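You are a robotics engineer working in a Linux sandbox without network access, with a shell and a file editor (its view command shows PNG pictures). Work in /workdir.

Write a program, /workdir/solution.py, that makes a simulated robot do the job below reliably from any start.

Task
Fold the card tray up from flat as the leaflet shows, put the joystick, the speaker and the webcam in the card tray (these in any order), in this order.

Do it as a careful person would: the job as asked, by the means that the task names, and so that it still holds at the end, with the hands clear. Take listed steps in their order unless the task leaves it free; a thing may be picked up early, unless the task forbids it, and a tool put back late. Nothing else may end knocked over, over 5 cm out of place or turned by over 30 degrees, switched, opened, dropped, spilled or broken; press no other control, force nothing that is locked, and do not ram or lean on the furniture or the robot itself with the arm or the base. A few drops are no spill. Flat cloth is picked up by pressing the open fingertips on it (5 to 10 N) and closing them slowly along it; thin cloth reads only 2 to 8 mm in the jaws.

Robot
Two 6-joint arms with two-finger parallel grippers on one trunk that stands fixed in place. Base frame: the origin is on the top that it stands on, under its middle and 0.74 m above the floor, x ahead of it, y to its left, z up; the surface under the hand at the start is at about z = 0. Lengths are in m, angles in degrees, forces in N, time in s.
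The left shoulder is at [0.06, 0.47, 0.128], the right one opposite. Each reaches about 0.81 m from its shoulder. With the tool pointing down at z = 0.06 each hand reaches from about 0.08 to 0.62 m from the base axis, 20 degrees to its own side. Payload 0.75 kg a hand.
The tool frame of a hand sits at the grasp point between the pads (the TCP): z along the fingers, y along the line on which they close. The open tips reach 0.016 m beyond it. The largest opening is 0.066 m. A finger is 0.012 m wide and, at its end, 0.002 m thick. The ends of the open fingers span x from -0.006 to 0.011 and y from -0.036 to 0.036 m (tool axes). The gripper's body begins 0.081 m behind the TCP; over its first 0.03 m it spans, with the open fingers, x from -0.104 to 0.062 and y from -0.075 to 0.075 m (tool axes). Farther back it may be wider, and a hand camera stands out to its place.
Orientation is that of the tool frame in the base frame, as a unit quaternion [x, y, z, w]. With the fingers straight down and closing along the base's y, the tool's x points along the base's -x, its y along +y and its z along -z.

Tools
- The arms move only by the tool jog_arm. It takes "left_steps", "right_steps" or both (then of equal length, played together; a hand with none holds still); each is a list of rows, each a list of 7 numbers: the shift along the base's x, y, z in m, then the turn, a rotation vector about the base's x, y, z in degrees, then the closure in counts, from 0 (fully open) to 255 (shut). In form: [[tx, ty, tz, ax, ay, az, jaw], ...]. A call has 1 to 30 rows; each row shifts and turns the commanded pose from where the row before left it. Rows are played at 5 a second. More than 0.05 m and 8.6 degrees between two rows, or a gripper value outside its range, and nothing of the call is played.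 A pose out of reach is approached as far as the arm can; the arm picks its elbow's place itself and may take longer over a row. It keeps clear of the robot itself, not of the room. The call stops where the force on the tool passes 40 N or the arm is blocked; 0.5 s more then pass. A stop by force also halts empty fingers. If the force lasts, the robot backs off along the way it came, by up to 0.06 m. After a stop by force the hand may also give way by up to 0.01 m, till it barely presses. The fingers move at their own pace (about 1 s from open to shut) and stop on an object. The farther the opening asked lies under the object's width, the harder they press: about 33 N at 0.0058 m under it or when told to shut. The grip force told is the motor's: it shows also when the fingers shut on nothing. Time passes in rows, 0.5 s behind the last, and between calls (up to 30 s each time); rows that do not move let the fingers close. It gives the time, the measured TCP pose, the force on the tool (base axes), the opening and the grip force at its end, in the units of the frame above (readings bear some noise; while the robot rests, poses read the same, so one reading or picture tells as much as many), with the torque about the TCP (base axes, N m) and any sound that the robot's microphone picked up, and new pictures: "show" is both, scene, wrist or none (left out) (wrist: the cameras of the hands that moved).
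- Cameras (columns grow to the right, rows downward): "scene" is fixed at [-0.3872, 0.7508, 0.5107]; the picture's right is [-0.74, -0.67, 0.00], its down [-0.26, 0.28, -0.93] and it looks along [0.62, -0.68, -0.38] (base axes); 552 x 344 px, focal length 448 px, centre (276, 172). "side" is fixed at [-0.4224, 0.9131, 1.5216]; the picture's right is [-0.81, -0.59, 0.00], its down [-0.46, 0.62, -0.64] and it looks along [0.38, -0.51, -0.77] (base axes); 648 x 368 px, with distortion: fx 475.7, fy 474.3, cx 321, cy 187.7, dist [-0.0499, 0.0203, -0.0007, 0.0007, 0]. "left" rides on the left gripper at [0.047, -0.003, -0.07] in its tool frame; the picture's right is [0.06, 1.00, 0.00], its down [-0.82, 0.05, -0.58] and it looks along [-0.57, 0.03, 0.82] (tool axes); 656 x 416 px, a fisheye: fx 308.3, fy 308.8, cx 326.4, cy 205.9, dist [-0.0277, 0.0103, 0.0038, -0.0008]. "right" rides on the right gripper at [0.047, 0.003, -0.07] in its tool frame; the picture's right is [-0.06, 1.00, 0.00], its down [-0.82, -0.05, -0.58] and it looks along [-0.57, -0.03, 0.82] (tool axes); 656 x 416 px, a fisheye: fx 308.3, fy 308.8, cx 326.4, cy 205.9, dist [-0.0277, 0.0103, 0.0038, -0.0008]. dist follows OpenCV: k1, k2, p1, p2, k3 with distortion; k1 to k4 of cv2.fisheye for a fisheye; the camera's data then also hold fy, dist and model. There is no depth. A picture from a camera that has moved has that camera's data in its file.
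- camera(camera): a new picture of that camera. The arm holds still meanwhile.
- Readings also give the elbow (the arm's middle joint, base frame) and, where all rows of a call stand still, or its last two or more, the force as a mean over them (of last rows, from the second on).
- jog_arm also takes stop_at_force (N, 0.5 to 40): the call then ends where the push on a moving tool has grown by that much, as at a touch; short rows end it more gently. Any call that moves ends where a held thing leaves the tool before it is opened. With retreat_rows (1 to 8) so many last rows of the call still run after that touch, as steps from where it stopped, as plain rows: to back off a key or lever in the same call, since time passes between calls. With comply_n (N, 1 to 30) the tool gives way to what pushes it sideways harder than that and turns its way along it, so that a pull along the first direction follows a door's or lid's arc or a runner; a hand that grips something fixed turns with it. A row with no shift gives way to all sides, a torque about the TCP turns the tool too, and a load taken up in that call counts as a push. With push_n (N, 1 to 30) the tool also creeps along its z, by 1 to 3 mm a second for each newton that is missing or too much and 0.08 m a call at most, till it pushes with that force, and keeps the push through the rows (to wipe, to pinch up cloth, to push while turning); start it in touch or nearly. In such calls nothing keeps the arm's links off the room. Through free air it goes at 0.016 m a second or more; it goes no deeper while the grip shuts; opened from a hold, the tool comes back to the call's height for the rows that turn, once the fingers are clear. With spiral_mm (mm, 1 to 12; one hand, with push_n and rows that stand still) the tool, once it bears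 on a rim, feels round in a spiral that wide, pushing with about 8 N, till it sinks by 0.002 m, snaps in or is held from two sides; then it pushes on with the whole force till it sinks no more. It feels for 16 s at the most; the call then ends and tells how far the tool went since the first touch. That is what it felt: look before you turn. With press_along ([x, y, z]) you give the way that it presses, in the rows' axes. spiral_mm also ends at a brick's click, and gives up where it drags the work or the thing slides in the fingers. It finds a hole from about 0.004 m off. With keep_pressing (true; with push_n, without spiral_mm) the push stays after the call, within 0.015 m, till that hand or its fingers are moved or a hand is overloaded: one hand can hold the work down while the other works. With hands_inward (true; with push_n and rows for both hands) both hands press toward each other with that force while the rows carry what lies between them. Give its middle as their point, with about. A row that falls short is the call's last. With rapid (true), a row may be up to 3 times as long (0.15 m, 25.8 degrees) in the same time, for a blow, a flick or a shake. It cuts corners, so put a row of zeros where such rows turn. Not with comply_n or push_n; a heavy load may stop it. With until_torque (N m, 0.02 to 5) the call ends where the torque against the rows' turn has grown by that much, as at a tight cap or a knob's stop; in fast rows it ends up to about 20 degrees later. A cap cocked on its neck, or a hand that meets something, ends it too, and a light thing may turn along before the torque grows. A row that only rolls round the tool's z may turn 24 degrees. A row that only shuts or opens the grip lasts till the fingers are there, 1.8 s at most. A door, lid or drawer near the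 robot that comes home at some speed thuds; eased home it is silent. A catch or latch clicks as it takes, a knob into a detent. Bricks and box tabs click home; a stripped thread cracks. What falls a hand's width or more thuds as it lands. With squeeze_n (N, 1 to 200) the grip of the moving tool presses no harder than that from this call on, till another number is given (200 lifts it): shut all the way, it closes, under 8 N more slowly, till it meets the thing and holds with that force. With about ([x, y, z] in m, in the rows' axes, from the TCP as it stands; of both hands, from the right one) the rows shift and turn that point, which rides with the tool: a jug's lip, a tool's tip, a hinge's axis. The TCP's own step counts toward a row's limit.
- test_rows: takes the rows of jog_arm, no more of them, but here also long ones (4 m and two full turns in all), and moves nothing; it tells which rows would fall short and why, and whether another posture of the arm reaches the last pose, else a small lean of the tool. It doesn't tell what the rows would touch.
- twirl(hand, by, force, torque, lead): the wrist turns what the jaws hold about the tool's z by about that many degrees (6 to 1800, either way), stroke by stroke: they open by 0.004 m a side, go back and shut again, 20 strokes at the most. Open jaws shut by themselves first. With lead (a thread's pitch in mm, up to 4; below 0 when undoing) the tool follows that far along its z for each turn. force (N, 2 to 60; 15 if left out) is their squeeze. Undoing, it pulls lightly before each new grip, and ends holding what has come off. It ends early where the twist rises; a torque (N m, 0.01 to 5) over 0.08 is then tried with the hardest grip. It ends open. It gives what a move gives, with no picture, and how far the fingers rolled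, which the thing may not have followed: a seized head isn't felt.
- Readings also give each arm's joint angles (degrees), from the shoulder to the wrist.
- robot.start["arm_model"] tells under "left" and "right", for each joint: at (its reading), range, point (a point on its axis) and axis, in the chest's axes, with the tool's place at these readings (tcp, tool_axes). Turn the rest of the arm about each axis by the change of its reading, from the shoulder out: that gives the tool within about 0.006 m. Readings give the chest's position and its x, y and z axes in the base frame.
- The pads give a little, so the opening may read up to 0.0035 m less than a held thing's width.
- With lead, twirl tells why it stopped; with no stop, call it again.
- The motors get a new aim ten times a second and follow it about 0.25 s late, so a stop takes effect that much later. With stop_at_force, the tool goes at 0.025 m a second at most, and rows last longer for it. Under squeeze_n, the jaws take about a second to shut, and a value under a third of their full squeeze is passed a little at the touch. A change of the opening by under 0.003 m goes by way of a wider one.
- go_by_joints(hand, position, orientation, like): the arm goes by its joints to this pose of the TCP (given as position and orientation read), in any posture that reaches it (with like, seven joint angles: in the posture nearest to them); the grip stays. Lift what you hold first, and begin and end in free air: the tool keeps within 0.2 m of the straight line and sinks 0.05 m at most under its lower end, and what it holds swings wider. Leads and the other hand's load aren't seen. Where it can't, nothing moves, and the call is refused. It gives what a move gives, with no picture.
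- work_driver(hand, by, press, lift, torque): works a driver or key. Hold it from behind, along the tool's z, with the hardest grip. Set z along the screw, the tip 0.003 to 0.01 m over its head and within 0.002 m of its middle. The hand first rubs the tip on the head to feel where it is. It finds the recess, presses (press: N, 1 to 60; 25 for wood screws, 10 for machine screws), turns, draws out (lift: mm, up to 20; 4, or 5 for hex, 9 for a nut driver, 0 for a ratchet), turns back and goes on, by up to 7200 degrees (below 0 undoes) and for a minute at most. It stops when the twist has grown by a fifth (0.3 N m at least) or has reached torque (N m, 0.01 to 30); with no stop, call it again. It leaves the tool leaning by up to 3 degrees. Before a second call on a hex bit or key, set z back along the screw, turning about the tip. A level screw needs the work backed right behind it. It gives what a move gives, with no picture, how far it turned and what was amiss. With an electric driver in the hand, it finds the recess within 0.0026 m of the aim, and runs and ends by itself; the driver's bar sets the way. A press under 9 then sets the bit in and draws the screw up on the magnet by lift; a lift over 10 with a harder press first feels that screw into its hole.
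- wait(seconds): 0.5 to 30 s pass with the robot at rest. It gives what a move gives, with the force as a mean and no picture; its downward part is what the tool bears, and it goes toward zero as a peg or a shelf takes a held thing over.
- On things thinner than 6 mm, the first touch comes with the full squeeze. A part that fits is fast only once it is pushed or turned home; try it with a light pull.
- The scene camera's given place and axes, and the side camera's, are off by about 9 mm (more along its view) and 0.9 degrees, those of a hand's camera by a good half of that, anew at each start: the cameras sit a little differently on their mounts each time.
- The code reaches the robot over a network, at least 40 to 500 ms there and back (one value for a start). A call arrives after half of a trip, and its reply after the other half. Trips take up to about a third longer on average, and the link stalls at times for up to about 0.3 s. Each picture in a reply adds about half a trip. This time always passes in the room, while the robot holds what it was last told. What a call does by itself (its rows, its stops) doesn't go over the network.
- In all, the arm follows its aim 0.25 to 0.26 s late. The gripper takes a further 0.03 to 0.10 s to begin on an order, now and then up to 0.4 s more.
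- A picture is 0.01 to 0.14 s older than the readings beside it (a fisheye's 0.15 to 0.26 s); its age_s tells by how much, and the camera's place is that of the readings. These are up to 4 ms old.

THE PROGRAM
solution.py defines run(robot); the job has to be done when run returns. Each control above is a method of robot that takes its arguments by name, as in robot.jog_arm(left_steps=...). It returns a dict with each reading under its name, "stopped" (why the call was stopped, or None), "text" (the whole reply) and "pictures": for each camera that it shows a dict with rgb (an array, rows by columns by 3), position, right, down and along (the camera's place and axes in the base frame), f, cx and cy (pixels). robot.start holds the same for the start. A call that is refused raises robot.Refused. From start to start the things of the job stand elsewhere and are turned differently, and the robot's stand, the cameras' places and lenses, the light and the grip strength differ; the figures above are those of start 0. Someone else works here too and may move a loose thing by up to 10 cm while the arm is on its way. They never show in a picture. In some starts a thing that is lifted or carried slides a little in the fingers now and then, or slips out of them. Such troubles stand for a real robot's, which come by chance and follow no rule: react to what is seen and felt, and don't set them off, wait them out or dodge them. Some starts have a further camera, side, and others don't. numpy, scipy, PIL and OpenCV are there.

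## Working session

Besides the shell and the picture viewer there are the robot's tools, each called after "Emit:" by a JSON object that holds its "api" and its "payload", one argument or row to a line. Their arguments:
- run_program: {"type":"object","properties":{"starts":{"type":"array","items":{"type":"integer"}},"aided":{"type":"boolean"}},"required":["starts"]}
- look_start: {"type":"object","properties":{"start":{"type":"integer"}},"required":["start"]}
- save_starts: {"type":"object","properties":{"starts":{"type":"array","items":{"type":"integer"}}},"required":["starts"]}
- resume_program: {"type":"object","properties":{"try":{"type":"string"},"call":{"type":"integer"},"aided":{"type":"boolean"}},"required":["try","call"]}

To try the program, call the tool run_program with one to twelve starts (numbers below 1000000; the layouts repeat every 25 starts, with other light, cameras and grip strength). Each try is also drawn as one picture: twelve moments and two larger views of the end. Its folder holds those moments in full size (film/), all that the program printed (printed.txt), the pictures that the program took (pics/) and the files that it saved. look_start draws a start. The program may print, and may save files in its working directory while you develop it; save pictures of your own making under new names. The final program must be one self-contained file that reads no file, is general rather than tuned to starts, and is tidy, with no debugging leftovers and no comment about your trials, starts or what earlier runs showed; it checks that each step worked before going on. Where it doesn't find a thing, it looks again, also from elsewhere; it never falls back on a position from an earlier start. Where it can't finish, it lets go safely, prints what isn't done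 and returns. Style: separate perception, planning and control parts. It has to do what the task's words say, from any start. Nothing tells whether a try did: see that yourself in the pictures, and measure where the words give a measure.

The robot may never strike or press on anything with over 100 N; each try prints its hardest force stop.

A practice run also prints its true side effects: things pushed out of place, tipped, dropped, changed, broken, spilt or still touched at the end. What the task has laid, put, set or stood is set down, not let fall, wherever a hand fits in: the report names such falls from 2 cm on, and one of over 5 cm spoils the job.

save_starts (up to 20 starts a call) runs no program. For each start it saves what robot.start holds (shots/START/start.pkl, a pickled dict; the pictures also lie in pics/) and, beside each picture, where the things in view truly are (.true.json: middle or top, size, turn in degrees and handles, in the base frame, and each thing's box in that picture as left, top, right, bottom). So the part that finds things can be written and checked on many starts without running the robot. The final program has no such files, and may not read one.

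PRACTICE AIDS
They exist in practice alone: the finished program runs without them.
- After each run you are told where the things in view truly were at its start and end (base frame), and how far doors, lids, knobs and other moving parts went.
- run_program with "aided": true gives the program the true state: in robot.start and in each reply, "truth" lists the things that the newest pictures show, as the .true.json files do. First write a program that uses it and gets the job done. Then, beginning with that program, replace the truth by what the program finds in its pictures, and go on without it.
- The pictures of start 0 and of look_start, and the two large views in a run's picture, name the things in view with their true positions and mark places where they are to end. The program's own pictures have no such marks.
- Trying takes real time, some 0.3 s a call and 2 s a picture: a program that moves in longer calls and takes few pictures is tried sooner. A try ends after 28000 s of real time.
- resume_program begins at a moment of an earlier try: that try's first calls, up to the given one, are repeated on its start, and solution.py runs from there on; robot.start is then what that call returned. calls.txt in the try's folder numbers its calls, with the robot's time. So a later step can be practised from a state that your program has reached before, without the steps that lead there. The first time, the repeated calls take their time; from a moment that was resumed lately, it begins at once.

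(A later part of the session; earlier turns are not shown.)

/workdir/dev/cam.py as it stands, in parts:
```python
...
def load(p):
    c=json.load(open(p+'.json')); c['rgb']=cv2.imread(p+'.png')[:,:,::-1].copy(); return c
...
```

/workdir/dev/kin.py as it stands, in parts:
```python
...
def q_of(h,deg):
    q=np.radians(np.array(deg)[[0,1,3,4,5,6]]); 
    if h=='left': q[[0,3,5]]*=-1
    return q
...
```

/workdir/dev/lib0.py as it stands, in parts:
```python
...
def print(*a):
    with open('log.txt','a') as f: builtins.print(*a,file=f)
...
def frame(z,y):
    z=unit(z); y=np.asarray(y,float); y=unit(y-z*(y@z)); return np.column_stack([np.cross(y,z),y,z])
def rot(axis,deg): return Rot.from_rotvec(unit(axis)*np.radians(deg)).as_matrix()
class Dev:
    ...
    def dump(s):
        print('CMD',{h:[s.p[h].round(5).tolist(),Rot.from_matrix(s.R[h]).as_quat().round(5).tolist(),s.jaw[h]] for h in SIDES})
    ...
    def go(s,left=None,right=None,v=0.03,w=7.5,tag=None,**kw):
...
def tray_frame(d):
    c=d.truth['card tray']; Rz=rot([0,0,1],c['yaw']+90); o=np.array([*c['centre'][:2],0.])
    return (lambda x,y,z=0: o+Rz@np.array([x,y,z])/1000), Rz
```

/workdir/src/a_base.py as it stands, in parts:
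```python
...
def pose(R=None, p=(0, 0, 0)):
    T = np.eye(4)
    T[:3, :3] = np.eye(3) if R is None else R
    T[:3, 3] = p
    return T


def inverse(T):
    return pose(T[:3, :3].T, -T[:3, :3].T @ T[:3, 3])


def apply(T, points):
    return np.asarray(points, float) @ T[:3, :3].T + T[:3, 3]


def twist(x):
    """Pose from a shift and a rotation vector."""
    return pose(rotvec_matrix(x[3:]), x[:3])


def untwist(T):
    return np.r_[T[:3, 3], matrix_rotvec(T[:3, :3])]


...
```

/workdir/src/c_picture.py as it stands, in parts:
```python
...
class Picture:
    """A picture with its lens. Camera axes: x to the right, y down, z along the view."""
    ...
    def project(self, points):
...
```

```bash
cd /workdir; cat src/a_base.py src/b_card.py src/c_picture.py; cat dev/kin.py; cat dev/fit0.py; cat dev/cam.py
```

```text
import numpy as np
import cv2
from scipy.optimize import least_squares
from scipy.spatial.transform import Rotation

MM = 0.001
HANDS = ('left', 'right')
SIGN = {'left': 1, 'right': -1}
X, Y, Z = np.eye(3)


class Failure(Exception):
    """A step of the job could not be done."""


# ---------------------------------------------------------------------------
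# Geometry
# ---------------------------------------------------------------------------

def unit(v):
    v = np.asarray(v, float)
    return v / np.linalg.norm(v)


def rotvec_matrix(v):
    return cv2.Rodrigues(np.asarray(v, float))[0]


def matrix_rotvec(R):
    return Rotation.from_matrix(R).as_rotvec()


def turn(axis, degrees):
    return rotvec_matrix(np.asarray(axis, float) * np.radians(degrees))


def pose(R=None, p=(0, 0, 0)):
    T = np.eye(4)
    T[:3, :3] = np.eye(3) if R is None else R
    T[:3, 3] = p
    return T


def inverse(T):
    return pose(T[:3, :3].T, -T[:3, :3].T @ T[:3, 3])


def apply(T, points):
    return np.asarray(points, float) @ T[:3, :3].T + T[:3, 3]


def twist(x):
    """Pose from a shift and a rotation vector."""
    return pose(rotvec_matrix(x[3:]), x[:3])


def untwist(T):
    return np.r_[T[:3, 3], matrix_rotvec(T[:3, :3])]


def planar(x, y, yaw):
    return pose(rotvec_matrix(Z * yaw), (x, y, 0))


def hinge(point, axis, degrees):
    R = turn(axis, degrees)
    return pose(R, point - R @ point)


def tool_axes(along, closing):
    """Orientation of a tool whose fingers point along one way and close along another."""
    z = unit(along)
    y = unit(closing - z * np.dot(closing, z))
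    return np.column_stack([np.cross(y, z), y, z])


# ---------------------------------------------------------------------------
# The card blank. Its frame: origin on the table under the middle of the floor,
# x from the front wall to the back wall, y from the right end to the left end.
# ---------------------------------------------------------------------------

THICKNESS = 1.5 * MM
HALF_WIDTH = 66.0 * MM      # creases of the long walls
HALF_LENGTH = 95.8 * MM     # creases of the end walls
EAR_CREASE = 93.4 * MM
WALL_HEIGHT = 47.2 * MM
FLAP_EDGE = 193.4 * MM

CREASES = ('front', 'back', 'left front', 'left back', 'right front', 'right back',
           'left outer', 'left top', 'left inner', 'right outer', 'right top', 'right inner')
CREASE = {name: i for i, name in enumerate(CREASES)}


class Panel:
    """A stiff part of the blank: its outline when flat (mm) and the crease it turns about."""

    def __init__(self, name, outline, parent=None, point=(0, 0), axis=X):
        self.name, self.parent, self.axis = name, parent, np.asarray(axis, float)
        self.point = np.array([point[0] * MM, point[1] * MM, THICKNESS / 2])
        corners = np.array(outline, float) * MM
        if cv2.contourArea(np.float32(outline), True) < 0:
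            corners = corners[::-1]
        rim, marks, normals = [], [], []
        for a, b in zip(corners, np.roll(corners, -1, axis=0)):
            length = np.linalg.norm(b - a)
            n = max(1, round(length / (5 * MM)))
            rim += [a + (b - a) * k / n for k in range(n)]
            if length > 10 * MM:
                marks += [a + (b - a) * (k + 0.5) / n for k in range(n)]
                normals += [np.array([b[1] - a[1], a[0] - b[0]]) / length] * n
        self.rim, self.marks = (np.c_[v, np.full(len(v), THICKNESS / 2)] for v in (rim, marks))
        self.normals = np.c_[normals, np.zeros(len(normals))]


def blank_panels():
    def strip(sy, near, far, near_half, far_half):
        return [(-near_half, sy * near), (near_half, sy * near), (far_half, sy * far), (-far_half, sy * far)]

    panels = [Panel('floor', strip(1, -95.8, 95.8, 66, 66))]
    ear = [(68.7, 93.4), (111.7, 93.4), (109.3, 130), (96, 155), (72, 155), (68.7, 151.5)]
    for wall, sx in (('front', -1), ('back', 1)):
        outline = [(sx * 66, -93.4), (sx * 113.2, -93.4), (sx * 113.2, 93.4), (sx * 66, 93.4)]
        panels.append(Panel(wall, outline, 'floor', (sx * 66, 0), -sx * Y))
        for end, sy in SIGN.items():
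            outline = [(sx * x, sy * y) for x, y in ear]
            panels.append(Panel(f'{end} {wall}', outline, wall, (0, sy * 93.4), sy * X))
    for end, sy in SIGN.items():
        parent = 'floor'
        for part, near, far, halves in (('outer', 95.8, 142.7, (66.7, 66.7)),
                                        ('top', 142.7, 147.4, (64, 63.8)),
                                        ('inner', 147.4, 193.4, (63.8, 61))):
            name = f'{end} {part}'
            panels.append(Panel(name, strip(sy, near, far, *halves), parent, (0, sy * near), sy * X))
            parent = name
    return panels


PANELS = blank_panels()
SLOTS = [Panel('floor', [(sx * 21, sy * 88.7), (sx * 49.5, sy * 88.7), (sx * 49.5, sy * 93.2), (sx * 21, sy * 93.2)])
         for sx in (-1, 1) for sy in (-1, 1)]


def panel_poses(angles):
    """Where each panel is, in the card's frame, with the creases bent by these angles."""
    poses = {'floor': np.eye(4)}
    for panel in PANELS[1:]:
        poses[panel.name] = poses[panel.parent] @ hinge(panel.point, panel.axis, angles[CREASE[panel.name]])
    return poses


# ---------------------------------------------------------------------------
# Perception: pictures
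# ---------------------------------------------------------------------------

class Picture:
    """A picture with its lens. Camera axes: x to the right, y down, z along the view."""

    def __init__(self, data):
        self.rgb = cv2.GaussianBlur(np.asarray(data['rgb'], np.float32), (0, 0), 0.7)
        self.height, self.width = self.rgb.shape[:2]
        self.focal = np.array([data['f'], data.get('fy', data['f'])], float)
        self.centre = np.array([data['cx'], data['cy']], float)
        self.dist = np.array(data.get('dist', np.zeros(5)), float)
        self.fisheye = data.get('model') == 'fisheye'
        u, _, vt = np.linalg.svd(np.column_stack([data['right'], data['down'], data['along']]))
        self.told_pose = pose(u @ vt, data['position'])
        red, green, blue = np.moveaxis(self.rgb, -1, 0)
        self.brightness = self.rgb.max(axis=-1)
        self.yellowness = 1 - (2 * blue + 8) / (red + green + 8)
        self.yellowness[green < 0.55 * red] = 0

    def project(self, points):
        x, y, z = np.moveaxis(np.asarray(points, float), -1, 0)
        k = self.dist
        if self.fisheye:
            r = np.hypot(x, y) + 1e-12
            t = np.minimum(np.arctan2(r, z), 1.7)
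            t2 = t * t
            scale = t * (1 + t2 * (k[0] + t2 * (k[1] + t2 * (k[2] + t2 * k[3])))) / r
            x, y = x * scale, y * scale
        else:
            x, y = x / np.maximum(z, 1e-3), y / np.maximum(z, 1e-3)
            r2 = np.minimum(x * x + y * y, 2.0)
            scale = 1 + r2 * (k[0] + r2 * (k[1] + r2 * k[4]))
            x, y = (x * scale + 2 * k[2] * x * y + k[3] * (r2 + 2 * x * x),
                    y * scale + k[2] * (r2 + 2 * y * y) + 2 * k[3] * x * y)
        return np.stack([x, y], axis=-1) * self.focal + self.centre

    def rays(self, pixels):
        """Unit directions through pixels of a fisheye."""
        xy = (np.asarray(pixels, float) - self.centre) / self.focal
        bent = np.linalg.norm(xy, axis=-1, keepdims=True) + 1e-12
        t, k = bent, self.dist
        for _ in range(8):
            t2 = t * t
            t = bent / (1 + t2 * (k[0] + t2 * (k[1] + t2 * (k[2] + t2 * k[3]))))
        return np.concatenate([xy / bent * np.sin(t), np.cos(t)], axis=-1)

    def shows(self, pixels, margin=3):
        u, v = np.moveaxis(pixels, -1, 0)
        inside = (u > margin) & (v > margin) & (u < self.width - 1 - margin) & (v < self.height - 1 - margin)
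        if self.fisheye:
            inside &= np.linalg.norm(pixels - self.centre, axis=-1) < 0.49 * self.width - margin
        return inside

    @staticmethod
    def sample(image, pixels):
        pixels = np.float32(pixels)
        grid = pixels if pixels.ndim == 3 else pixels[:, None]
        values = cv2.remap(image, grid[..., 0], grid[..., 1], cv2.INTER_LINEAR, borderMode=cv2.BORDER_REPLICATE)
        return values if pixels.ndim == 3 else values[:, 0]

import numpy as np
from scipy.spatial.transform import Rotation as Rot
def Rx(a): c,s=np.cos(a),np.sin(a); return np.array([[1,0,0],[0,c,-s],[0,s,c]])
def Ry(a): c,s=np.cos(a),np.sin(a); return np.array([[c,0,s],[0,1,0],[-s,0,c]])
def Rz(a): c,s=np.cos(a),np.sin(a); return np.array([[c,-s,0],[s,c,0],[0,0,1]])
TOOL=np.array([[0,0,1],[0,1,0],[-1,0,0.]])
def q_of(h,deg):
    q=np.radians(np.array(deg)[[0,1,3,4,5,6]]); 
    if h=='left': q[[0,3,5]]*=-1
    return q
def fk(h,q,frames=False):
    s=np.array([0.06,0.47 if h=='left' else -0.47,0.128])
    R1=Rz(q[0]); R2=R1@Ry(q[1]); e=s+R2@[0.06,0,0.3]; R3=R2@Ry(q[2]-np.pi/2); w=e+R3@[0.3,0,0]
    R4=R3@Rx(q[3]); R5=R4@Ry(q[4]); R6=R5@Rx(q[5]); p=w+R6@[0.2,0,0]
    if frames:
        ax=[R1[:,2],R1[:,1],R1[:,1],R3[:,0],R4[:,1],R5[:,0]]; pt=[s,s,e,w,w,w]
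        return p,R6@TOOL,np.array([np.r_[np.cross(a,p-o),a] for a,o in zip(ax,pt)]).T
    return p,R6@TOOL
def ik(h,p,R,q):
    q=q.copy()
    for i in range(30):
        p1,R1,J=fk(h,q,True); e=np.r_[p-p1,Rot.from_matrix(R@R1.T).as_rotvec()]
        q+=np.linalg.solve(J.T@J+1e-7*np.eye(6),J.T@e)
    return q
def silhouette(pic,T,poses,slots=True):
    """T: card frame -> camera. returns mask, samples(panel index, local pts), pixel normals"""
    mask=np.zeros((pic.height,pic.width),np.uint8); own=[];pts=[];px=[];nn=[]
    eye=inverse(T)[:3,3]
    def face(panel,P):
        loc=apply(inverse(P),eye); return Z*THICKNESS/2*np.sign(loc[2]-THICKNESS/2)
    for panel in PANELS+SLOTS:
        P=poses[panel.name]; up=face(panel,P); M=T@P; hole=panel in SLOTS
        if not hole: cv2.fillPoly(mask,[np.int32(pic.project(apply(M,panel.rim+up))*8)],1,shift=3)
        if hole and not slots: continue
        m=panel.marks+up; n=panel.normals*(-1 if hole else 1)
        u=pic.project(apply(M,m)); t=pic.project(apply(M,m+np.cross(Z,n)*1e-4))-u; o=pic.project(apply(M,m+n*1e-4))-u
        t/=np.linalg.norm(t,axis=1,keepdims=True); k=np.c_[t[:,1],-t[:,0]]; k*=np.sign((k*o).sum(1))[:,None]
        own+=[(panel.name,hole)]*len(m); pts.append(m); px.append(u); nn.append(k)
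    pts,px,nn=map(np.vstack,(pts,px,nn)); names=np.array([o[0] for o in own]); hole=np.array([o[1] for o in own])
    mf=mask.astype(np.float32)
    keep=pic.shows(px)&(hole|((pic.sample(mf,px+nn*2.5)<0.3)&(pic.sample(mf,px+nn*6)<0.3)))
    return mask,names[keep],pts[keep],px[keep],nn[keep],hole[keep]
def find_edges(pic,px,nn,reach,level):
    s=np.arange(-reach-3,reach+3.01,0.5); line=px[:,None]+nn[:,None]*s[None,:,None]
    y=pic.sample(pic.yellowness,line); br=pic.sample(pic.brightness,line); ok=pic.shows(line,1)
    i=np.arange(6,len(s)-7)
    cross=(y[:,i]>=level)&(y[:,i+1]<level)&(y[:,i-5]>level+0.05)&(y[:,i+6]<level-0.05)&(br[:,i+6]>0.65*br[:,i-5])&ok[:,i-5]&ok[:,i+6]&(br[:,i-5]>45)
    cost=np.where(cross,abs(s[i]),1e9); j=cost.argmin(1); r=np.arange(len(px)); found=cross[r,j]; j=i[j]
    mid=(y[r,j-5]+y[r,j+6])/2
    w=j[:,None]+np.arange(-5,7); frac=np.clip((y[r[:,None],w]-y[r,j+6][:,None])/(y[r,j-5]-y[r,j+6]+1e-6)[:,None],0,1)
    off=s[j-5]-0.25+0.5*frac.sum(1)
    return found,px+nn*off[:,None]
def fit_flat(pic,T0,reaches=(45,30,16,8,4,3),angles=np.zeros(12)):
    poses=panel_poses(angles); x=np.zeros(6); level=0.48
    for reach in reaches:
        T=twist(x)@T0; mask,names,pts,px,nn,hole=silhouette(pic,T,poses,reach<10)
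        found,e=find_edges(pic,px,nn,reach,level)
        P=np.array([apply(poses[n],p) for n,p in zip(names[found],pts[found])]); e=e[found]; n=nn[found]
        if len(P)<10: return None
        f=lambda x:np.r_[((pic.project(apply(twist(x)@T0,P))-e)*n).sum(1),x[:3]/0.03,x[3:]/0.1]
        r=least_squares(f,x,loss='cauchy',f_scale=max(0.5,reach/6),x_scale=[.01]*3+[.05]*3); x=r.x
    return twist(x)@T0,r.fun[:-6],e,P,n,len(px),hole[found]
import json,numpy as np,cv2
from scipy.spatial.transform import Rotation as Rot
def load(p):
    c=json.load(open(p+'.json')); c['rgb']=cv2.imread(p+'.png')[:,:,::-1].copy(); return c
def axes(c):
    M=np.array([c['right'],c['down'],c['along']],float); u,_,vt=np.linalg.svd(M); return u@vt
def proj_cam(c,q):
    q=np.asarray(q,float); fy=c.get('fy',c['f']); d=c.get('dist')
    if c.get('model')=='fisheye':
        r=np.hypot(q[...,0],q[...,1])+1e-12; t=np.arctan2(r,q[...,2]); t2=t*t
        td=t*(1+t2*(d[0]+t2*(d[1]+t2*(d[2]+t2*d[3])))); x=q[...,0]/r*td; y=q[...,1]/r*td
    else:
        x=q[...,0]/q[...,2]; y=q[...,1]/q[...,2]
        if d is not None:
            r2=x*x+y*y; k=1+r2*(d[0]+r2*(d[1]+r2*d[4])); x,y=x*k+2*d[2]*x*y+d[3]*(r2+2*x*x),y*k+d[2]*(r2+2*y*y)+2*d[3]*x*y
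    return np.stack([c['cx']+c['f']*x,c['cy']+fy*y],-1)
def proj(c,P,pose=None):
    pos,A=pose or (np.array(c['position']),axes(c))
    return proj_cam(c,(np.asarray(P)-pos)@A.T)
```

```bash
cd /workdir; cat dev/e4.py; cat tmp/cal.py; cat tmp/cal2.py; cat dev/e3.py; ls start0/pics shots/12; python3 -c "
import json;print(json.dumps(json.load(open('shots/12/pics/000_scene.true.json')))[:5000])"
```

```text
import pickle
def run(robot):
    d=Dev(robot); T,Rz=tray_frame(d); rng=np.random.default_rng(1); L=[]
    def rec(h):
        L.append(dict(h=h,p=d.p[h].copy(),R=d.R[h].copy(),rep={k:v for k,v in d.last.items() if k not in('pictures','text')},pic=d.last.get('pictures',{}).get(h)))
    d.go(left=([0.15,0.35,0.24],frame([0,0,-1],[1,0,0])),right=([0.15,-0.3,0.24],frame([0,0,-1],[-1,0,0])))
    for h,sg in (('left',1),('right',-1)):
        for i in range(26):
            y=rng.uniform(0.02,0.25) if sg>0 else rng.uniform(-0.2,0.0)
            R=rot([1,0,0],-sg*rng.uniform(-10,35))@rot([0,1,0],rng.uniform(-25,25))@rot([0,0,1],rng.uniform(-50,50))@frame([0,0,-1],[sg,0,0])
            p=np.array([rng.uniform(0.13,0.19),y,rng.uniform(0.07,0.15)])
            d.go(**{h:(p,R)},show='wrist'); rec(h)
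            d.go(**{h:(p+rng.normal(size=3)*0.008,rot(rng.normal(size=3),3)@R,None,2)}); rec(h)
        d.go(**{h:([0.15,sg*0.3,0.24],frame([0,0,-1],[sg,0,0]))})
    pickle.dump((robot.start['arm_model'],robot.start['truth'],L),open('id.pkl','wb'))
import sys,pickle,time
for f in ('src/a_base.py','src/b_card.py','src/c_picture.py','dev/fit0.py'): exec(open(f).read())
np.set_printoptions(precision=1,suppress=True,linewidth=200,floatmode='fixed',sign=' ')
out={};ims=[]
for run in ('010_start12','010_start5'):
    am,tr,L=pickle.load(open(f'runs/{run}/id.pkl','rb')); c=tr[0]; C=planar(*c['centre'][:2],np.radians(c['yaw']+90)); prev={}
    for k,l in enumerate(L):
        if l['pic'] is None: continue
        h=l['h']; pic=Picture(l['pic']); t0=time.time()
        r=fit_flat(pic,prev.get(h,np.eye(4))@inverse(pic.told_pose)@C)
        if r is None: print('none'); continue
        T,res,e,P,n,tot,hole=r; D=T@inverse(C)@pic.told_pose; x=untwist(inverse(D)); good=(abs(res)<1).sum()
        if good>0.8*len(res) and good>60: prev[h]=D; out.setdefault((run,h),[]).append(dict(rep=l['rep'],told=pic.told_pose,cam=C@inverse(T),e=e,P=P,n=n,res=res,pic={k:v for k,v in l['pic'].items() if k!='rgb'},C=C,hole=hole))
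        if k%8==0:
          print(run,h,k,x[:3]*1e3,np.degrees(x[3:]),good,len(res),tot,'%.2f %.1fs'%(np.median(abs(res)),time.time()-t0))
          im=l['pic']['rgb'][:,:,::-1].copy()
          for p,rr in zip(e,res): cv2.circle(im,(int(p[0]*8),int(p[1]*8)),12,(255,0,0) if abs(rr)<1 else (0,0,255),-1,shift=3)
          ims.append(im)
print({k:len(v) for k,v in out.items()})
pickle.dump(out,open('tmp/cal.pkl','wb'))
cv2.imwrite('tmp/a.png',np.vstack([np.hstack(ims[k:k+9:3]) for k in (0,14)]))
import sys,pickle,time
for f in ('src/a_base.py','src/b_card.py','src/c_picture.py'): exec(open(f).read())
sys.path.insert(0,'dev'); from kin import fk,ik,q_of,Rot
np.set_printoptions(precision=2,suppress=True,linewidth=200,floatmode='fixed',sign=' ')
D=pickle.load(open('tmp/cal.pkl','rb'))
W=900;img=np.full((4*220,6*300,3),255,np.uint8)
for row,((run,h),L) in enumerate(D.items()):
    Q=[];M=[]
    for l in L:
        r=l['rep']; Tm=pose(Rot.from_quat(r[h+'_orientation']).as_matrix(),r[h+'_position']); Q.append(ik(h,Tm[:3,3],Tm[:3,:3],q_of(h,r[h+'_joint angles']))); M.append(inverse(Tm)@l['told'])
    Q=np.array(Q); M0=M[0]@twist(np.mean([untwist(inverse(M[0])@m) for m in M],0)); 
    def dq(x):
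        o=[]
        for l,q in zip(L,Q):
            T=l['cam']@inverse(M0@twist(np.r_[x[:3],0,0,0])); p,R,J=fk(h,q,True); o.append(np.linalg.solve(J,np.r_[T[:3,3]-p,matrix_rotvec(T[:3,:3]@R.T)]))
        return np.degrees(np.array(o))
    def feats(q):
        p,R,J=fk(h,q,True); com=R@np.array([-0.02,0,-0.11]); F=np.array([0,0,-1.]); return J.T@np.r_[F,np.cross(com,F)]
    G=np.array([feats(q) for q in Q])
    r=least_squares(lambda x:np.r_[((dq(x)-dq(x).mean(0))*[3,3,3,1,1,1]).ravel(),x/0.005],np.zeros(3)); d=dq(r.x)
    print(run,h,'mount',r.x*1e3,'mean',d.mean(0),'std',d.std(0))
    S=np.diff(Q,axis=0,prepend=Q[:1])
    for j in range(6):
        print('   j',j,'corr grav %.2f dir %.2f'%(np.corrcoef(G[:,j]+1e-9*np.arange(len(Q)),d[:,j])[0,1],np.corrcoef(np.sign(S[:,j]),d[:,j])[0,1]),'q',np.array([np.corrcoef(Q[:,k],d[:,j])[0,1] for k in range(6)]))
        xx=G[:,j] if j in(1,2,3,4) else Q[:,j]; xx=(xx-xx.min())/(np.ptp(xx)+1e-9)
        for a,b,s in zip(xx,d[:,j]-d[:,j].mean(),S[:,j]): cv2.circle(img,(int(j*300+20+a*260),int(row*220+110-b*30)),3,(255,0,0) if s>0 else (0,0,255),-1)
        cv2.rectangle(img,(j*300,row*220),(j*300+299,row*220+219),(0,0,0))
cv2.imwrite('tmp/a.png',img)
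def run(robot):
    d=Dev(robot); T,Rz=tray_frame(d)
    def R(a): return Rz@rot([0,1,0],a)@frame([0,0,-1],[1,0,0])
    def P(x,z,a,w,j=None): return (tcp(T(x+6,20,z+3),R(a),1,w),R(a),255*(1-w/0.066) if j is None else j)
    def rep(tag):
        Rm=d.ori('left'); w=d.last['left_grip_width']
        tip=d.pos('left')+Rm@np.array([0.0025,-w/2,0.016]); tin=d.pos('left')+Rm@np.array([0.0025,w/2,0.016])
        print(tag,'out',(tip*1e3).round(1)[::2],'in',(tin*1e3).round(1)[::2],'w',w,d.last['left_grasp_force'],'Fz',d.last['left_ft_force'][2],'front',d.truth['card tray front wall']['now'],d.truth['card tray']['tilt'])
    d.go(left=([0.15,0.35,0.22],R(0)))
    for k,(sq,zz,a0) in enumerate(((15,-15,-4),(4,-11,-4),(22,-20,-4))):
        d.go(left=P(-51,30,a0,.066),squeeze_n=200)
        d.go(left=P(-51,0,a0,.066),v=0.008)
        d.go(left=P(-51,zz,a0,.066),v=0.008,show='wrist'); rep('down')
        d.go(left=P(-51,zz,a0,.064,255)+(1,),squeeze_n=sq); rep('close')
        for a in (3,5,7,9,11,13,15,17,19,22,25,28,32,36,40):
            d.go(left=P(-51,zz,a0+a,.063,255)+(1,)); rep('rot%d'%a)
            if d.last['left_grip_width']<0.05: break
        d.go(left=P(-51,30,a0+a,.062,0)+(6,),show='wrist'); d.angles()
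        T,Rz=tray_frame(d)
    d.dump()
shots/12:
pics
start.pkl

start0/pics:
000_left.json
000_left.png
000_right.json
000_right.png
000_scene.json
000_scene.png
000_side.json
000_side.png
{"time_s": 0.0, "things": [{"name": "card tray", "centre": [0.182, 0.06, 0.001], "size": [0.191, 0.132, 0.002], "yaw": -87.0, "tilt": 0, "foot_top_z": [0.0, 0.002], "box": [240, 209, 322, 245]}, {"name": "joystick", "centre": [0.115, -0.256, 0.02], "size": [0.046, 0.032, 0.032], "yaw": -65.0, "tilt": 0, "foot_top_z": [0.004, 0.036], "box": [364, 259, 394, 284]}, {"name": "card tray inside", "top": [0.186, 0.06, 0.002], "size": [0.152, 0.106], "yaw": -87.0}, {"name": "speaker", "centre": [0.173, -0.229, 0.014], "size": [0.04, 0.04, 0.02], "yaw": -65.0, "tilt": 0, "foot_top_z": [0.004, 0.024], "box": [371, 248, 395, 267]}, {"name": "webcam", "centre": [0.234, -0.2, 0.018], "size": [0.036, 0.036, 0.027], "yaw": -65.0, "tilt": 0, "foot_top_z": [0.004, 0.031], "box": [376, 234, 397, 252]}, {"name": "purple plug", "centre": [0.536, 0.501, 0.007], "size": [0.013, 0.013, 0.05], "yaw": 90.0, "tilt": 90, "foot_top_z": [0.0, 0.013]}, {"name": "purple plug", "centre": [0.536, 0.559, 0.007], "size": [0.013, 0.013, 0.05], "yaw": 90.0, "tilt": 90, "foot_top_z": [0.0, 0.013]}, {"name": "purple lead", "centre": [0.648, 0.53, 0.003], "corners": [[0.713, 0.557, 0.002], [0.559, 0.559, 0.007], [0.559, 0.501, 0.007], [0.715, 0.508, 0.002]], "top_z": 0.007}, {"name": "kit parts tray", "centre": [0.169, -0.231, 0.006], "size": [0.11, 0.22, 0.011], "yaw": -65.0, "tilt": 0, "foot_top_z": [0.0, 0.011], "box": [341, 235, 417, 300]}, {"name": "white plug", "centre": [0.536, 0.733, 0.007], "size": [0.013, 0.013, 0.05], "yaw": 90.0, "tilt": 90, "foot_top_z": [0.0, 0.013]}, {"name": "folding leaflet", "centre": [0.422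, 0.121, 0.133], "size": [0.42, 0.193, 0.265], "yaw": -92.0, "tilt": 0, "foot_top_z": [0.0, 0.265], "box": [237, 90, 406, 224]}, {"name": "yellow lead", "centre": [0.648, 0.646, 0.003], "corners": [[0.713, 0.673, 0.002], [0.559, 0.675, 0.007], [0.559, 0.617, 0.007], [0.715, 0.624, 0.002]], "top_z": 0.007, "box": [234, 151, 250, 159]}, {"name": "wiring chart", "centre": [0.286, 0.82, 0.133], "size": [0.42, 0.193, 0.265], "yaw": 90.0, "tilt": 0, "foot_top_z": [0.0, 0.265], "box": [76, 85, 191, 179]}, {"name": "card tray left back ear", "centre": [0.263, 0.187, 0.001], "handles": [[0.258, 0.212, 0.001]], "moves": "turns", "axis": [1.0, 0.06, 0.0], "pivot": [0.267, 0.158, 0.001], "now": 0.0, "shut_open": [90.0, 0.0], "box": [241, 201, 270, 209]}, {"name": "card tray left inner wall", "centre": [0.172, 0.23, 0.001], "handles": [[0.172, 0.246, 0.001]], "moves": "turns", "axis": [1.0, 0.06, 0.0], "pivot": [0.174, 0.207, 0.001], "now": 0.0, "shut_open": [90.0, 0.0], "box": [190, 202, 240, 219]}, {"name": "white plug", "centre": [0.536, 0.791, 0.007], "size": [0.013, 0.013, 0.05], "yaw": 90.0, "tilt": 90, "foot_top_z": [0.0, 0.013]}]}
```

View /workdir/start0/pics/000_scene.png

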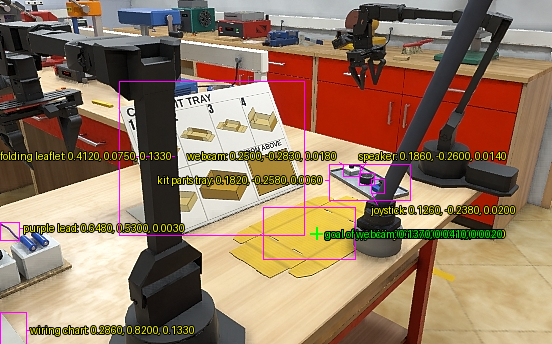

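```bash
cd /workdir; cat > dev/e6.py <<'E'
import pickle
def run(robot):
    d=Dev(robot); T,Rz=tray_frame(d); rng=np.random.default_rng(1); L=[]
    def rec(h):
        L.append(dict(h=h,p=d.p[h].copy(),R=d.R[h].copy(),rep={k:v for k,v in d.last.items() if k not in('pictures','text')},pic=d.last.get('pictures',{}).get(h)))
    d.go(left=([0.15,0.35,0.24],frame([0,0,-1],[1,0,0])),right=([0.15,-0.3,0.24],frame([0,0,-1],[-1,0,0])))
    for h,sg in (('left',1),('right',-1)):
        for i in range(16):
            y=rng.uniform(0.02,0.25) if sg>0 else rng.uniform(-0.2,0.0)
            R=rot([1,0,0],-sg*rng.uniform(-10,35))@rot([0,1,0],rng.uniform(-25,25))@rot([0,0,1],rng.uniform(-50,50))@frame([0,0,-1],[sg,0,0])
            p=np.array([rng.uniform(0.13,0.19),y,rng.uniform(0.07,0.15)])
            d.go(**{h:[(p,R),(None,None,None,4)]},show='wrist'); rec(h)
            d.go(**{h:[(p+rng.normal(size=3)*0.008,rot(rng.normal(size=3),3)@R,None,2),(None,None,None,4)]},show='wrist'); rec(h)
        d.go(**{h:([0.15,sg*0.3,0.24],frame([0,0,-1],[sg,0,0]))})
    pickle.dump((robot.start['arm_model'],robot.start['truth'],L),open('id.pkl','wb'))
E
cat dev/lib0.py dev/e6.py > solution.py
```

```text
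(no output)
```

Emit:
{"api": "run_program", "payload": {
  "starts": [12,5],
  "aided": true
}}

```text
start 12: the program ran to its end; ended at 179 s after 67 calls; force stops 0; side effects: none; picture: runs/012_start12/film.png
truly, at the start (base frame, m): card tray middle [0.182, 0.06, 0.001], turned -87.0 degrees; joystick middle [0.115, -0.256, 0.02], turned -65.0 degrees; card tray inside top [0.186, 0.06, 0.002], turned -87.0 degrees; speaker middle [0.173, -0.229, 0.014], turned -65.0 degrees; webcam middle [0.234, -0.2, 0.018], turned -65.0 degrees; purple plug middle [0.536, 0.501, 0.007], turned 90.0 degrees; purple plug middle [0.536, 0.559, 0.007], turned 90.0 degrees; purple lead middle [0.648, 0.53, 0.003]; kit parts tray middle [0.169, -0.231, 0.006], turned -65.0 degrees; white plug middle [0.536, 0.733, 0.007], turned 90.0 degrees; folding leaflet middle [0.422, 0.121, 0.133], turned -92.0 degrees; yellow lead middle [0.648, 0.646, 0.003]; wiring chart middle [0.286, 0.82, 0.133], turned 90.0 degrees; card tray left back ear middle [0.263, 0.187, 0.001], turned to 0.0 degrees (shut 90.0, open 0.0); card tray left inner wall middle [0.172, 0.23, 0.001], turned to 0.0 degrees (shut 90.0, open 0.0); white plug middle [0.536, 0.791, 0.007], turned 90.0 degrees
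truly, at the end (base frame, m): card tray middle [0.182, 0.06, 0.001], turned -87.0 degrees; joystick middle [0.115, -0.256, 0.02], turned -65.0 degrees; card tray inside top [0.186, 0.06, 0.002], turned -87.0 degrees; speaker middle [0.173, -0.229, 0.014], turned -65.0 degrees; webcam middle [0.234, -0.2, 0.018], turned -65.0 degrees; kit parts tray middle [0.169, -0.231, 0.006], turned -65.0 degrees; card tray left inner wall middle [0.172, 0.23, 0.001], turned to 0.0 degrees (shut 90.0, open 0.0); card tray left wall top middle [0.174, 0.205, 0.001], turned to 0.0 degrees (shut 90.0, open 0.0); card tray left outer wall middle [0.175, 0.179, 0.001], turned to 0.0 degrees (shut 90.0, open 0.0); card tray left front ear middle [0.087, 0.177, 0.001], turned to 0.0 degrees (shut 90.0, open 0.0); card tray left back ear middle [0.263, 0.187, 0.001], turned to 0.0 degrees (shut 90.0, open 0.0); card tray right inner wall middle [0.191, -0.111, 0.001], turned to 0.0 degrees (shut 90.0, open 0.0); card tray right wall top middle [0.19, -0.085, 0.001], turned to 0.0 degrees (shut 90.0, open 0.0); card tray right front ear middle [0.101, -0.067, 0.001], turned to 0.0 degrees (shut 90.0, open 0.0); card tray right outer wall middle [0.188, -0.059, 0.001], turned to 0.0 degrees (shut 90.0, open 0.0); card tray front wall middle [0.092, 0.055, 0.001], turned to 0.0 degrees (shut 90.0, open 0.0)
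truly, parts that move: card tray left back ear turns from 90 (shut) to 0 (open) degrees: 0 at the start, 0 to 0 on the way, 0 at the end; card tray left inner wall turns from 90 (shut) to 0 (open) degrees: 0 at the start, 0 to 0 on the way, 0 at the end; card tray left wall top turns from 90 (shut) to 0 (open) degrees: 0 at the start, 0 to 0 on the way, 0 at the end; card tray left outer wall turns from 90 (shut) to 0 (open) degrees: 0 at the start, 0 to 0 on the way, 0 at the end; card tray left front ear turns from 90 (shut) to 0 (open) degrees: 0 at the start, 0 to 0 on the way, 0 at the end; card tray right inner wall turns from 90 (shut) to 0 (open) degrees: 0 at the start, 0 to 0 on the way, 0 at the end; card tray right wall top turns from 90 (shut) to 0 (open) degrees: 0 at the start, 0 to 0 on the way, 0 at the end; card tray right front ear turns from 90 (shut) to 0 (open) degrees: 0 at the start, 0 to 0 on the way, 0 at the end

start 5: the program ran to its end; ended at 155 s after 67 calls; force stops 0; side effects: none; picture: runs/012_start5/film.png
truly, at the start (base frame, m): card tray middle [0.165, 0.062, 0.001], turned -90.0 degrees; joystick middle [0.184, -0.221, 0.02], turned 136.0 degrees; card tray inside top [0.169, 0.062, 0.002], turned -90.0 degrees; speaker middle [0.139, -0.267, 0.014], turned 136.0 degrees; webcam middle [0.092, -0.316, 0.018], turned 136.0 degrees; card tray right back ear middle [0.253, -0.06, 0.001], turned to 0.0 degrees (shut 90.0, open 0.0); folding leaflet middle [0.425, 0.086, 0.133], turned -97.0 degrees; card tray back wall middle [0.255, 0.062, 0.001], turned to 0.0 degrees (shut 90.0, open 0.0); card tray right outer wall middle [0.165, -0.057, 0.001], turned to 0.0 degrees (shut 90.0, open 0.0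); card tray right wall top middle [0.165, -0.083, 0.001], turned to 0.0 degrees (shut 90.0, open 0.0); card tray right inner wall middle [0.165, -0.109, 0.001], turned to 0.0 degrees (shut 90.0, open 0.0); card tray left back ear middle [0.253, 0.184, 0.001], turned to 0.0 degrees (shut 90.0, open 0.0); card tray right front ear middle [0.077, -0.06, 0.001], turned to 0.0 degrees (shut 90.0, open 0.0); card tray front wall middle [0.075, 0.062, 0.001], turned to 0.0 degrees (shut 90.0, open 0.0); card tray left outer wall middle [0.165, 0.181, 0.001], turned to 0.0 degrees (shut 90.0, open 0.0); card tray left wall top middle [0.165, 0.207, 0.001], turned to 0.0 degrees (shut 90.0, open 0.0)
truly, at the end (base frame, m): card tray middle [0.165, 0.062, 0.001], turned -90.0 degrees; joystick middle [0.184, -0.221, 0.02], turned 136.0 degrees; card tray inside top [0.169, 0.062, 0.002], turned -90.0 degrees; speaker middle [0.139, -0.267, 0.014], turned 136.0 degrees; webcam middle [0.092, -0.316, 0.018], turned 136.0 degrees; kit parts tray middle [0.142, -0.264, 0.006], turned 136.0 degrees; card tray left inner wall middle [0.165, 0.233, 0.001], turned to 0.0 degrees (shut 90.0, open 0.0); card tray left wall top middle [0.165, 0.207, 0.001], turned to 0.0 degrees (shut 90.0, open 0.0); card tray left outer wall middle [0.165, 0.181, 0.001], turned to 0.0 degrees (shut 90.0, open 0.0); card tray left front ear middle [0.077, 0.184, 0.001], turned to 0.0 degrees (shut 90.0, open 0.0); card tray left back ear middle [0.253, 0.184, 0.001], turned to 0.0 degrees (shut 90.0, open 0.0); card tray right inner wall middle [0.165, -0.109, 0.001], turned to 0.0 degrees (shut 90.0, open 0.0); card tray right wall top middle [0.165, -0.083, 0.001], turned to 0.0 degrees (shut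 90.0, open 0.0); card tray right outer wall middle [0.165, -0.057, 0.001], turned to 0.0 degrees (shut 90.0, open 0.0); card tray right front ear middle [0.077, -0.06, 0.001], turned to 0.0 degrees (shut 90.0, open 0.0); card tray front wall middle [0.075, 0.062, 0.001], turned to 0.0 degrees (shut 90.0, open 0.0)
truly, parts that move: card tray right back ear turns from 90 (shut) to 0 (open) degrees: 0 at the start, 0 to 0 on the way, 0 at the end; card tray back wall turns from 90 (shut) to 0 (open) degrees: 0 at the start, 0 to 0 on the way, 0 at the end; card tray right outer wall turns from 90 (shut) to 0 (open) degrees: 0 at the start, 0 to 0 on the way, 0 at the end; card tray right wall top turns from 90 (shut) to 0 (open) degrees: 0 at the start, 0 to 0 on the way, 0 at the end; card tray right inner wall turns from 90 (shut) to 0 (open) degrees: 0 at the start, 0 to 0 on the way, 0 at the end; card tray left back ear turns from 90 (shut) to 0 (open) degrees: 0 at the start, 0 to 0 on the way, 0 at the end; card tray right front ear turns from 90 (shut) to 0 (open) degrees: 0 at the start, 0 to 0 on the way, 0 at the end; card tray front wall turns from 90 (shut) to 0 (open) degrees: 0 at the start, 0 to 0 on the way, 0 at the end
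```

```bash
cd /workdir; ls runs; sed -i "s/'010_start12','010_start5'/'012_start12','012_start5'/; s/if k%8==0/if k%16==0/; /imwrite/d" tmp/cal.py; python3 tmp/cal.py; python3 tmp/cal2.py
```

```text
003_start0
004_start12
005_start12
006_start12
007_start12
008_start12
009_start12
010_start12
010_start5
011_start12
012_start12
012_start5
012_start12 left 0 [-5.0 -1.8 -4.2] [ 0.5  0.2 -1.4] 146 153 191 0.13 0.1s
012_start12 left 16 [-4.0 -0.7 -2.1] [-0.5 -0.4 -1.8] 108 111 154 0.10 0.1s
012_start12 right 32 [-2.9  8.3  0.9] [-0.7  0.8 -2.5] 183 187 278 0.12 0.1s
012_start12 right 48 [-4.4  6.4  1.4] [ 0.7  0.3 -2.0] 112 117 217 0.16 0.1s
012_start5 left 0 [-9.4 -4.5 -1.8] [-0.7 -3.2  3.9] 145 151 185 0.15 0.1s
012_start5 left 16 [-3.6 -1.9  1.3] [-0.6 -1.4  4.4] 100 100 152 0.10 0.1s
012_start5 right 32 [-3.2 -0.3 -7.8] [ 0.9  2.4 -3.2] 184 193 279 0.16 0.1s
012_start5 right 48 [-2.2  0.5 -8.4] [ 0.7  2.6 -2.7] 99 106 219 0.15 0.1s
{('012_start12', 'left'): 32, ('012_start12', 'right'): 32, ('012_start5', 'left'): 32, ('012_start5', 'right'): 32}
012_start12 left mount [-1.47  0.88 -3.08] mean [-0.03 -0.12  0.47 -1.72 -1.16 -0.02] std [ 0.31  0.17  0.23  0.41  0.30  0.47]
   j 0 corr grav -0.01 dir 0.07 q [-0.20  0.75 -0.66  0.08 -0.04 -0.28]
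   j 1 corr grav -0.11 dir -0.24 q [-0.37 -0.04  0.06  0.23  0.04 -0.08]
   j 2 corr grav 0.05 dir -0.40 q [-0.31  0.73 -0.60  0.23 -0.11 -0.32]
   j 3 corr grav -0.50 dir 0.12 q [-0.34 -0.33  0.55  0.40 -0.70 -0.51]
   j 4 corr grav -0.03 dir 0.05 q [-0.27 -0.43  0.37  0.52 -0.04 -0.02]
   j 5 corr grav -0.06 dir -0.06 q [ 0.12  0.55 -0.66 -0.27  0.40  0.22]
012_start12 right mount [-3.39  2.68 -2.43] mean [ 1.16  0.61 -0.69 -1.36 -0.66 -0.55] std [ 0.19  0.15  0.23  0.42  0.41  0.30]
   j 0 corr grav -0.44 dir -0.20 q [-0.17 -0.76  0.73 -0.12 -0.32 -0.33]
   j 1 corr grav -0.14 dir -0.19 q [ 0.73 -0.17  0.12 -0.88 -0.05  0.28]
   j 2 corr grav 0.06 dir -0.10 q [-0.52  0.33 -0.22  0.74 -0.06 -0.07]
   j 3 corr grav -0.76 dir 0.29 q [-0.71 -0.05  0.01  0.60  0.28 -0.83]
   j 4 corr grav -0.18 dir -0.03 q [ 0.25 -0.35  0.22 -0.59  0.16 -0.26]
   j 5 corr grav -0.40 dir 0.07 q [ 0.35 -0.18  0.15 -0.55 -0.04  0.40]
012_start5 left mount [-2.33  1.45 -0.67] mean [-1.65  0.51 -0.08  3.07 -0.84  0.83] std [ 0.47  0.34  0.36  0.53  0.46  0.72]
   j 0 corr grav 0.17 dir -0.12 q [-0.39  0.87 -0.77  0.13 -0.04 -0.18]
   j 1 corr grav -0.14 dir -0.27 q [-0.43 -0.05  0.09  0.46  0.01 -0.09]
   j 2 corr grav 0.40 dir -0.16 q [ 0.12  0.13 -0.04 -0.21 -0.31 -0.21]
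   j 3 corr grav -0.02 dir 0.01 q [-0.00 -0.61  0.66  0.26 -0.26  0.15]
   j 4 corr grav 0.22 dir 0.00 q [-0.71  0.33 -0.22  0.71 -0.16 -0.55]
   j 5 corr grav -0.16 dir -0.19 q [-0.05  0.69 -0.75 -0.27  0.25  0.03]
012_start5 right mount [ 1.20  1.80 -8.06] mean [-0.21  0.29  0.18 -0.05  0.32 -4.09] std [ 0.14  0.10  0.19  0.15  0.28  0.22]
   j 0 corr grav 0.22 dir -0.33 q [-0.39  0.53 -0.51  0.49  0.38 -0.11]
   j 1 corr grav -0.42 dir -0.03 q [ 0.32 -0.47  0.38 -0.31 -0.17  0.43]
   j 2 corr grav 0.38 dir 0.15 q [ 0.57  0.28 -0.16 -0.39 -0.35  0.25]
   j 3 corr grav -0.01 dir 0.10 q [ 0.03 -0.22  0.21  0.06 -0.31  0.11]
   j 4 corr grav -0.50 dir 0.19 q [-0.72 -0.07 -0.08  0.51  0.49 -0.76]
   j 5 corr grav 0.38 dir -0.18 q [-0.28  0.48 -0.55  0.33  0.63 -0.09]
```

```bash
cd /workdir; cat > tmp/cal3.py <<'E'
import sys,pickle,time
for f in ('src/a_base.py','src/b_card.py','src/c_picture.py'): exec(open(f).read())
sys.path.insert(0,'dev'); from kin import fk,ik,q_of,Rot
np.set_printoptions(precision=2,suppress=True,linewidth=200,floatmode='fixed',sign=' ')
D=pickle.load(open('tmp/cal.pkl','rb'))
for row,((run,h),L) in enumerate(D.items()):
    Q=[];M=[]
    for l in L:
        r=l['rep']; Tm=pose(Rot.from_quat(r[h+'_orientation']).as_matrix(),r[h+'_position']); Q.append(ik(h,Tm[:3,3],Tm[:3,:3],q_of(h,r[h+'_joint angles']))); M.append(inverse(Tm)@l['told'])
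        l['Tm']=Tm
    Q=np.array(Q); M0=M[0]@twist(np.mean([untwist(inverse(M[0])@m) for m in M],0)); 
    S=np.sign(np.diff(Q,axis=0,prepend=Q[:1]))
    def feats(q):
        p,R,J=fk(h,q,True); com=R@np.array([-0.02,0,-0.11]); F=np.array([0,0,-1.]); return J.T@np.r_[F,np.cross(com,F)]
    G=np.array([feats(q) for q in Q])
    pics=[Picture(dict(l['pic'],rgb=np.zeros((416,656,3)))) for l in L]
    print(run,h,'M0',M0[:3,3]*1e3)
    for name,use in (('off+mount',[1,1,0,0,0,0]),('+yaw/base',[1,1,1,0,0,0]),('+grav',[1,1,1,1,0,0]),('+back',[1,1,1,0,1,0]),('+both',[1,1,1,1,1,0]),('+scale',[1,1,1,1,1,1])):
        def cams(x):
            x=x.reshape(6,6)*np.array(use)[:,None]; o=[]
            for q,g,s in zip(Q,G,S):
                p,R=fk(h,q+x[0]+x[3]*(g-G.mean(0))+x[4]*s+x[5]*(q-Q.mean(0))); o.append(pose(R,p)@M0@twist(x[1]))
            return o,twist(x[2])
        def f(x,pr=True):
            o,B=cams(x); r=[]
            for c,l,pic in zip(o,L,pics):
                k=abs(l['res'])<1
                r.append(((pic.project(apply(inverse(c)@l['C']@B,l['P'][k][::3]))-l['e'][k][::3])*l['n'][k][::3]).sum(1))
            r=np.concatenate(r)
            return np.r_[r,x/np.r_[[.04]*6,[.004]*3,[.015]*3,.0005,.0005,.0001,.0002,.0002,.006,[.2]*6,[.01]*6,[.03]*6]] if pr else r
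        r=least_squares(f,np.zeros(36),x_scale=0.01,max_nfev=12); x=r.x.reshape(6,6); o,B=cams(r.x)
        e=np.array([(apply(c@inverse(l['cam']@np.eye(4))@l['C']@inverse(B)@inverse(l['C']),apply(l['cam'],[-0.0,-0.02,0.1]))-apply(l['cam'],[-0.0,-0.02,0.1]))*1e3 for c,l in zip(o,L)])
        print('  %-10s px %.2f'%(name,f(r.x,False).std()),'tip err std',e.std(0))
        if name in('+yaw/base','+scale'):
            print('     off',np.degrees(x[0]),'mount',x[1,:3]*1e3,np.degrees(x[1,3:]),'card',x[2,:3]*1e3,np.degrees(x[2,3:]))
        if name=='+scale': print('     grav',np.degrees(x[3]),'back',np.degrees(x[4]),'scale',x[5]*100)
E
time python3 tmp/cal3.py
```

```text
012_start12 left M0 [ 47.88  -3.69 -70.96]
  off+mount  px 0.67 tip err std [ 0.46  0.95  0.52]
  +yaw/base  px 0.49 tip err std [ 0.53  0.97  0.27]
     off [ 0.48  0.34 -0.05 -2.24 -1.07  0.78] mount [-1.38  1.77 -1.77] [ 0.16 -0.26  0.02] card [ 0.74 -2.87 -0.18] [-0.01  0.02 -0.17]
  +grav      px 0.45 tip err std [ 0.60  0.92  0.33]
  +back      px 0.48 tip err std [ 0.54  0.96  0.27]
  +both      px 0.44 tip err std [ 0.59  0.91  0.33]
  +scale     px 0.42 tip err std [ 0.47  0.84  0.28]
     off [ 0.48  0.17  0.19 -2.26 -1.11  0.76] mount [-1.48  1.68 -2.49] [ 0.13 -0.22  0.04] card [ 0.38 -1.42 -0.01] [-0.00  0.02 -0.15]
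     grav [ 0.00 -2.41  1.11 -5.17  0.20  1.78] back [-0.00  0.01 -0.00  0.00  0.01  0.00] scale [ 0.27  1.22 -0.18 -0.21  0.22  0.06]
012_start12 right M0 [ 46.96   2.74 -69.74]
  off+mount  px 0.56 tip err std [ 0.49  0.47  0.55]
  +yaw/base  px 0.38 tip err std [ 0.31  0.32  0.40]
     off [ 0.82  0.62 -0.65 -1.48 -0.27 -1.20] mount [-3.86  4.10 -1.24] [-0.54  0.25  0.15] card [ 0.16  0.17 -0.00] [ 0.00  0.00  0.47]
  +grav      px 0.37 tip err std [ 0.29  0.31  0.40]
  +back      px 0.37 tip err std [ 0.32  0.31  0.40]
  +both      px 0.36 tip err std [ 0.30  0.31  0.40]
  +scale     px 0.36 tip err std [ 0.31  0.30  0.40]
     off [ 0.81  0.63 -0.72 -1.48 -0.20 -1.23] mount [-3.80  3.83 -1.15] [-0.53  0.24  0.13] card [ 0.17  0.18  0.02] [-0.00  0.00  0.50]
     grav [-0.00 -1.15  1.59 -1.18 -1.36 11.49] back [ 0.01 -0.01 -0.01  0.01  0.00 -0.02] scale [ 0.09  0.61  0.04 -0.21 -0.03  0.13]
012_start5 left M0 [ 48.40  -2.35 -71.31]
  off+mount  px 0.64 tip err std [ 0.97  1.36  0.51]
  +yaw/base  px 0.44 tip err std [ 0.54  1.29  0.29]
     off [-1.22  0.57 -0.39  2.38 -0.90  1.75] mount [-1.53 -0.21 -1.07] [ 0.71 -0.13  0.28] card [ 0.10  0.29 -0.05] [-0.01  0.01 -0.55]
  +grav      px 0.42 tip err std [ 0.54  1.26  0.31]
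  +back      px 0.43 tip err std [ 0.55  1.28  0.28]
  +both      px 0.41 tip err std [ 0.54  1.25  0.31]
  +scale     px 0.39 tip err std [ 0.57  1.15  0.28]
     off [-1.25  0.67 -0.46  2.40 -0.93  1.73] mount [-1.86 -0.41 -1.59] [ 0.72 -0.09  0.32] card [ 0.13  0.19  0.02] [-0.00  0.01 -0.58]
     grav [-0.00 -1.85  0.68 -7.03 -0.74  2.99] back [-0.00 -0.01 -0.01 -0.00  0.01  0.03] scale [ 0.08  0.51 -0.30 -0.42 -0.16  0.08]
012_start5 right M0 [ 47.23   2.32 -69.75]
  off+mount  px 0.47 tip err std [ 0.53  0.35  0.53]
  +yaw/base  px 0.41 tip err std [ 0.40  0.32  0.49]
     off [-0.34  0.30  0.10  0.03  0.41 -3.45] mount [ 1.85  1.68 -7.54] [ 0.03  0.43 -0.38] card [ 0.04  0.43 -0.13] [ 0.02  0.01 -0.21]
  +grav      px 0.37 tip err std [ 0.42  0.27  0.46]
  +back      px 0.40 tip err std [ 0.39  0.33  0.47]
  +both      px 0.37 tip err std [ 0.41  0.27  0.45]
  +scale     px 0.35 tip err std [ 0.38  0.20  0.53]
     off [-0.35  0.21  0.28  0.01  0.23 -3.47] mount [ 1.82  1.93 -7.86] [ 0.14  0.46 -0.36] card [-0.06 -0.06 -0.02] [ 0.01  0.01 -0.20]
     grav [ 0.00 -1.03  1.77 -3.58 -3.88  1.29] back [-0.01 -0.01 -0.01 -0.01  0.01 -0.02] scale [ 0.21  0.41 -0.23  0.05 -0.40  0.19]
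real	1m13.975s
user	1m29.523s
sys	0m1.134s
```

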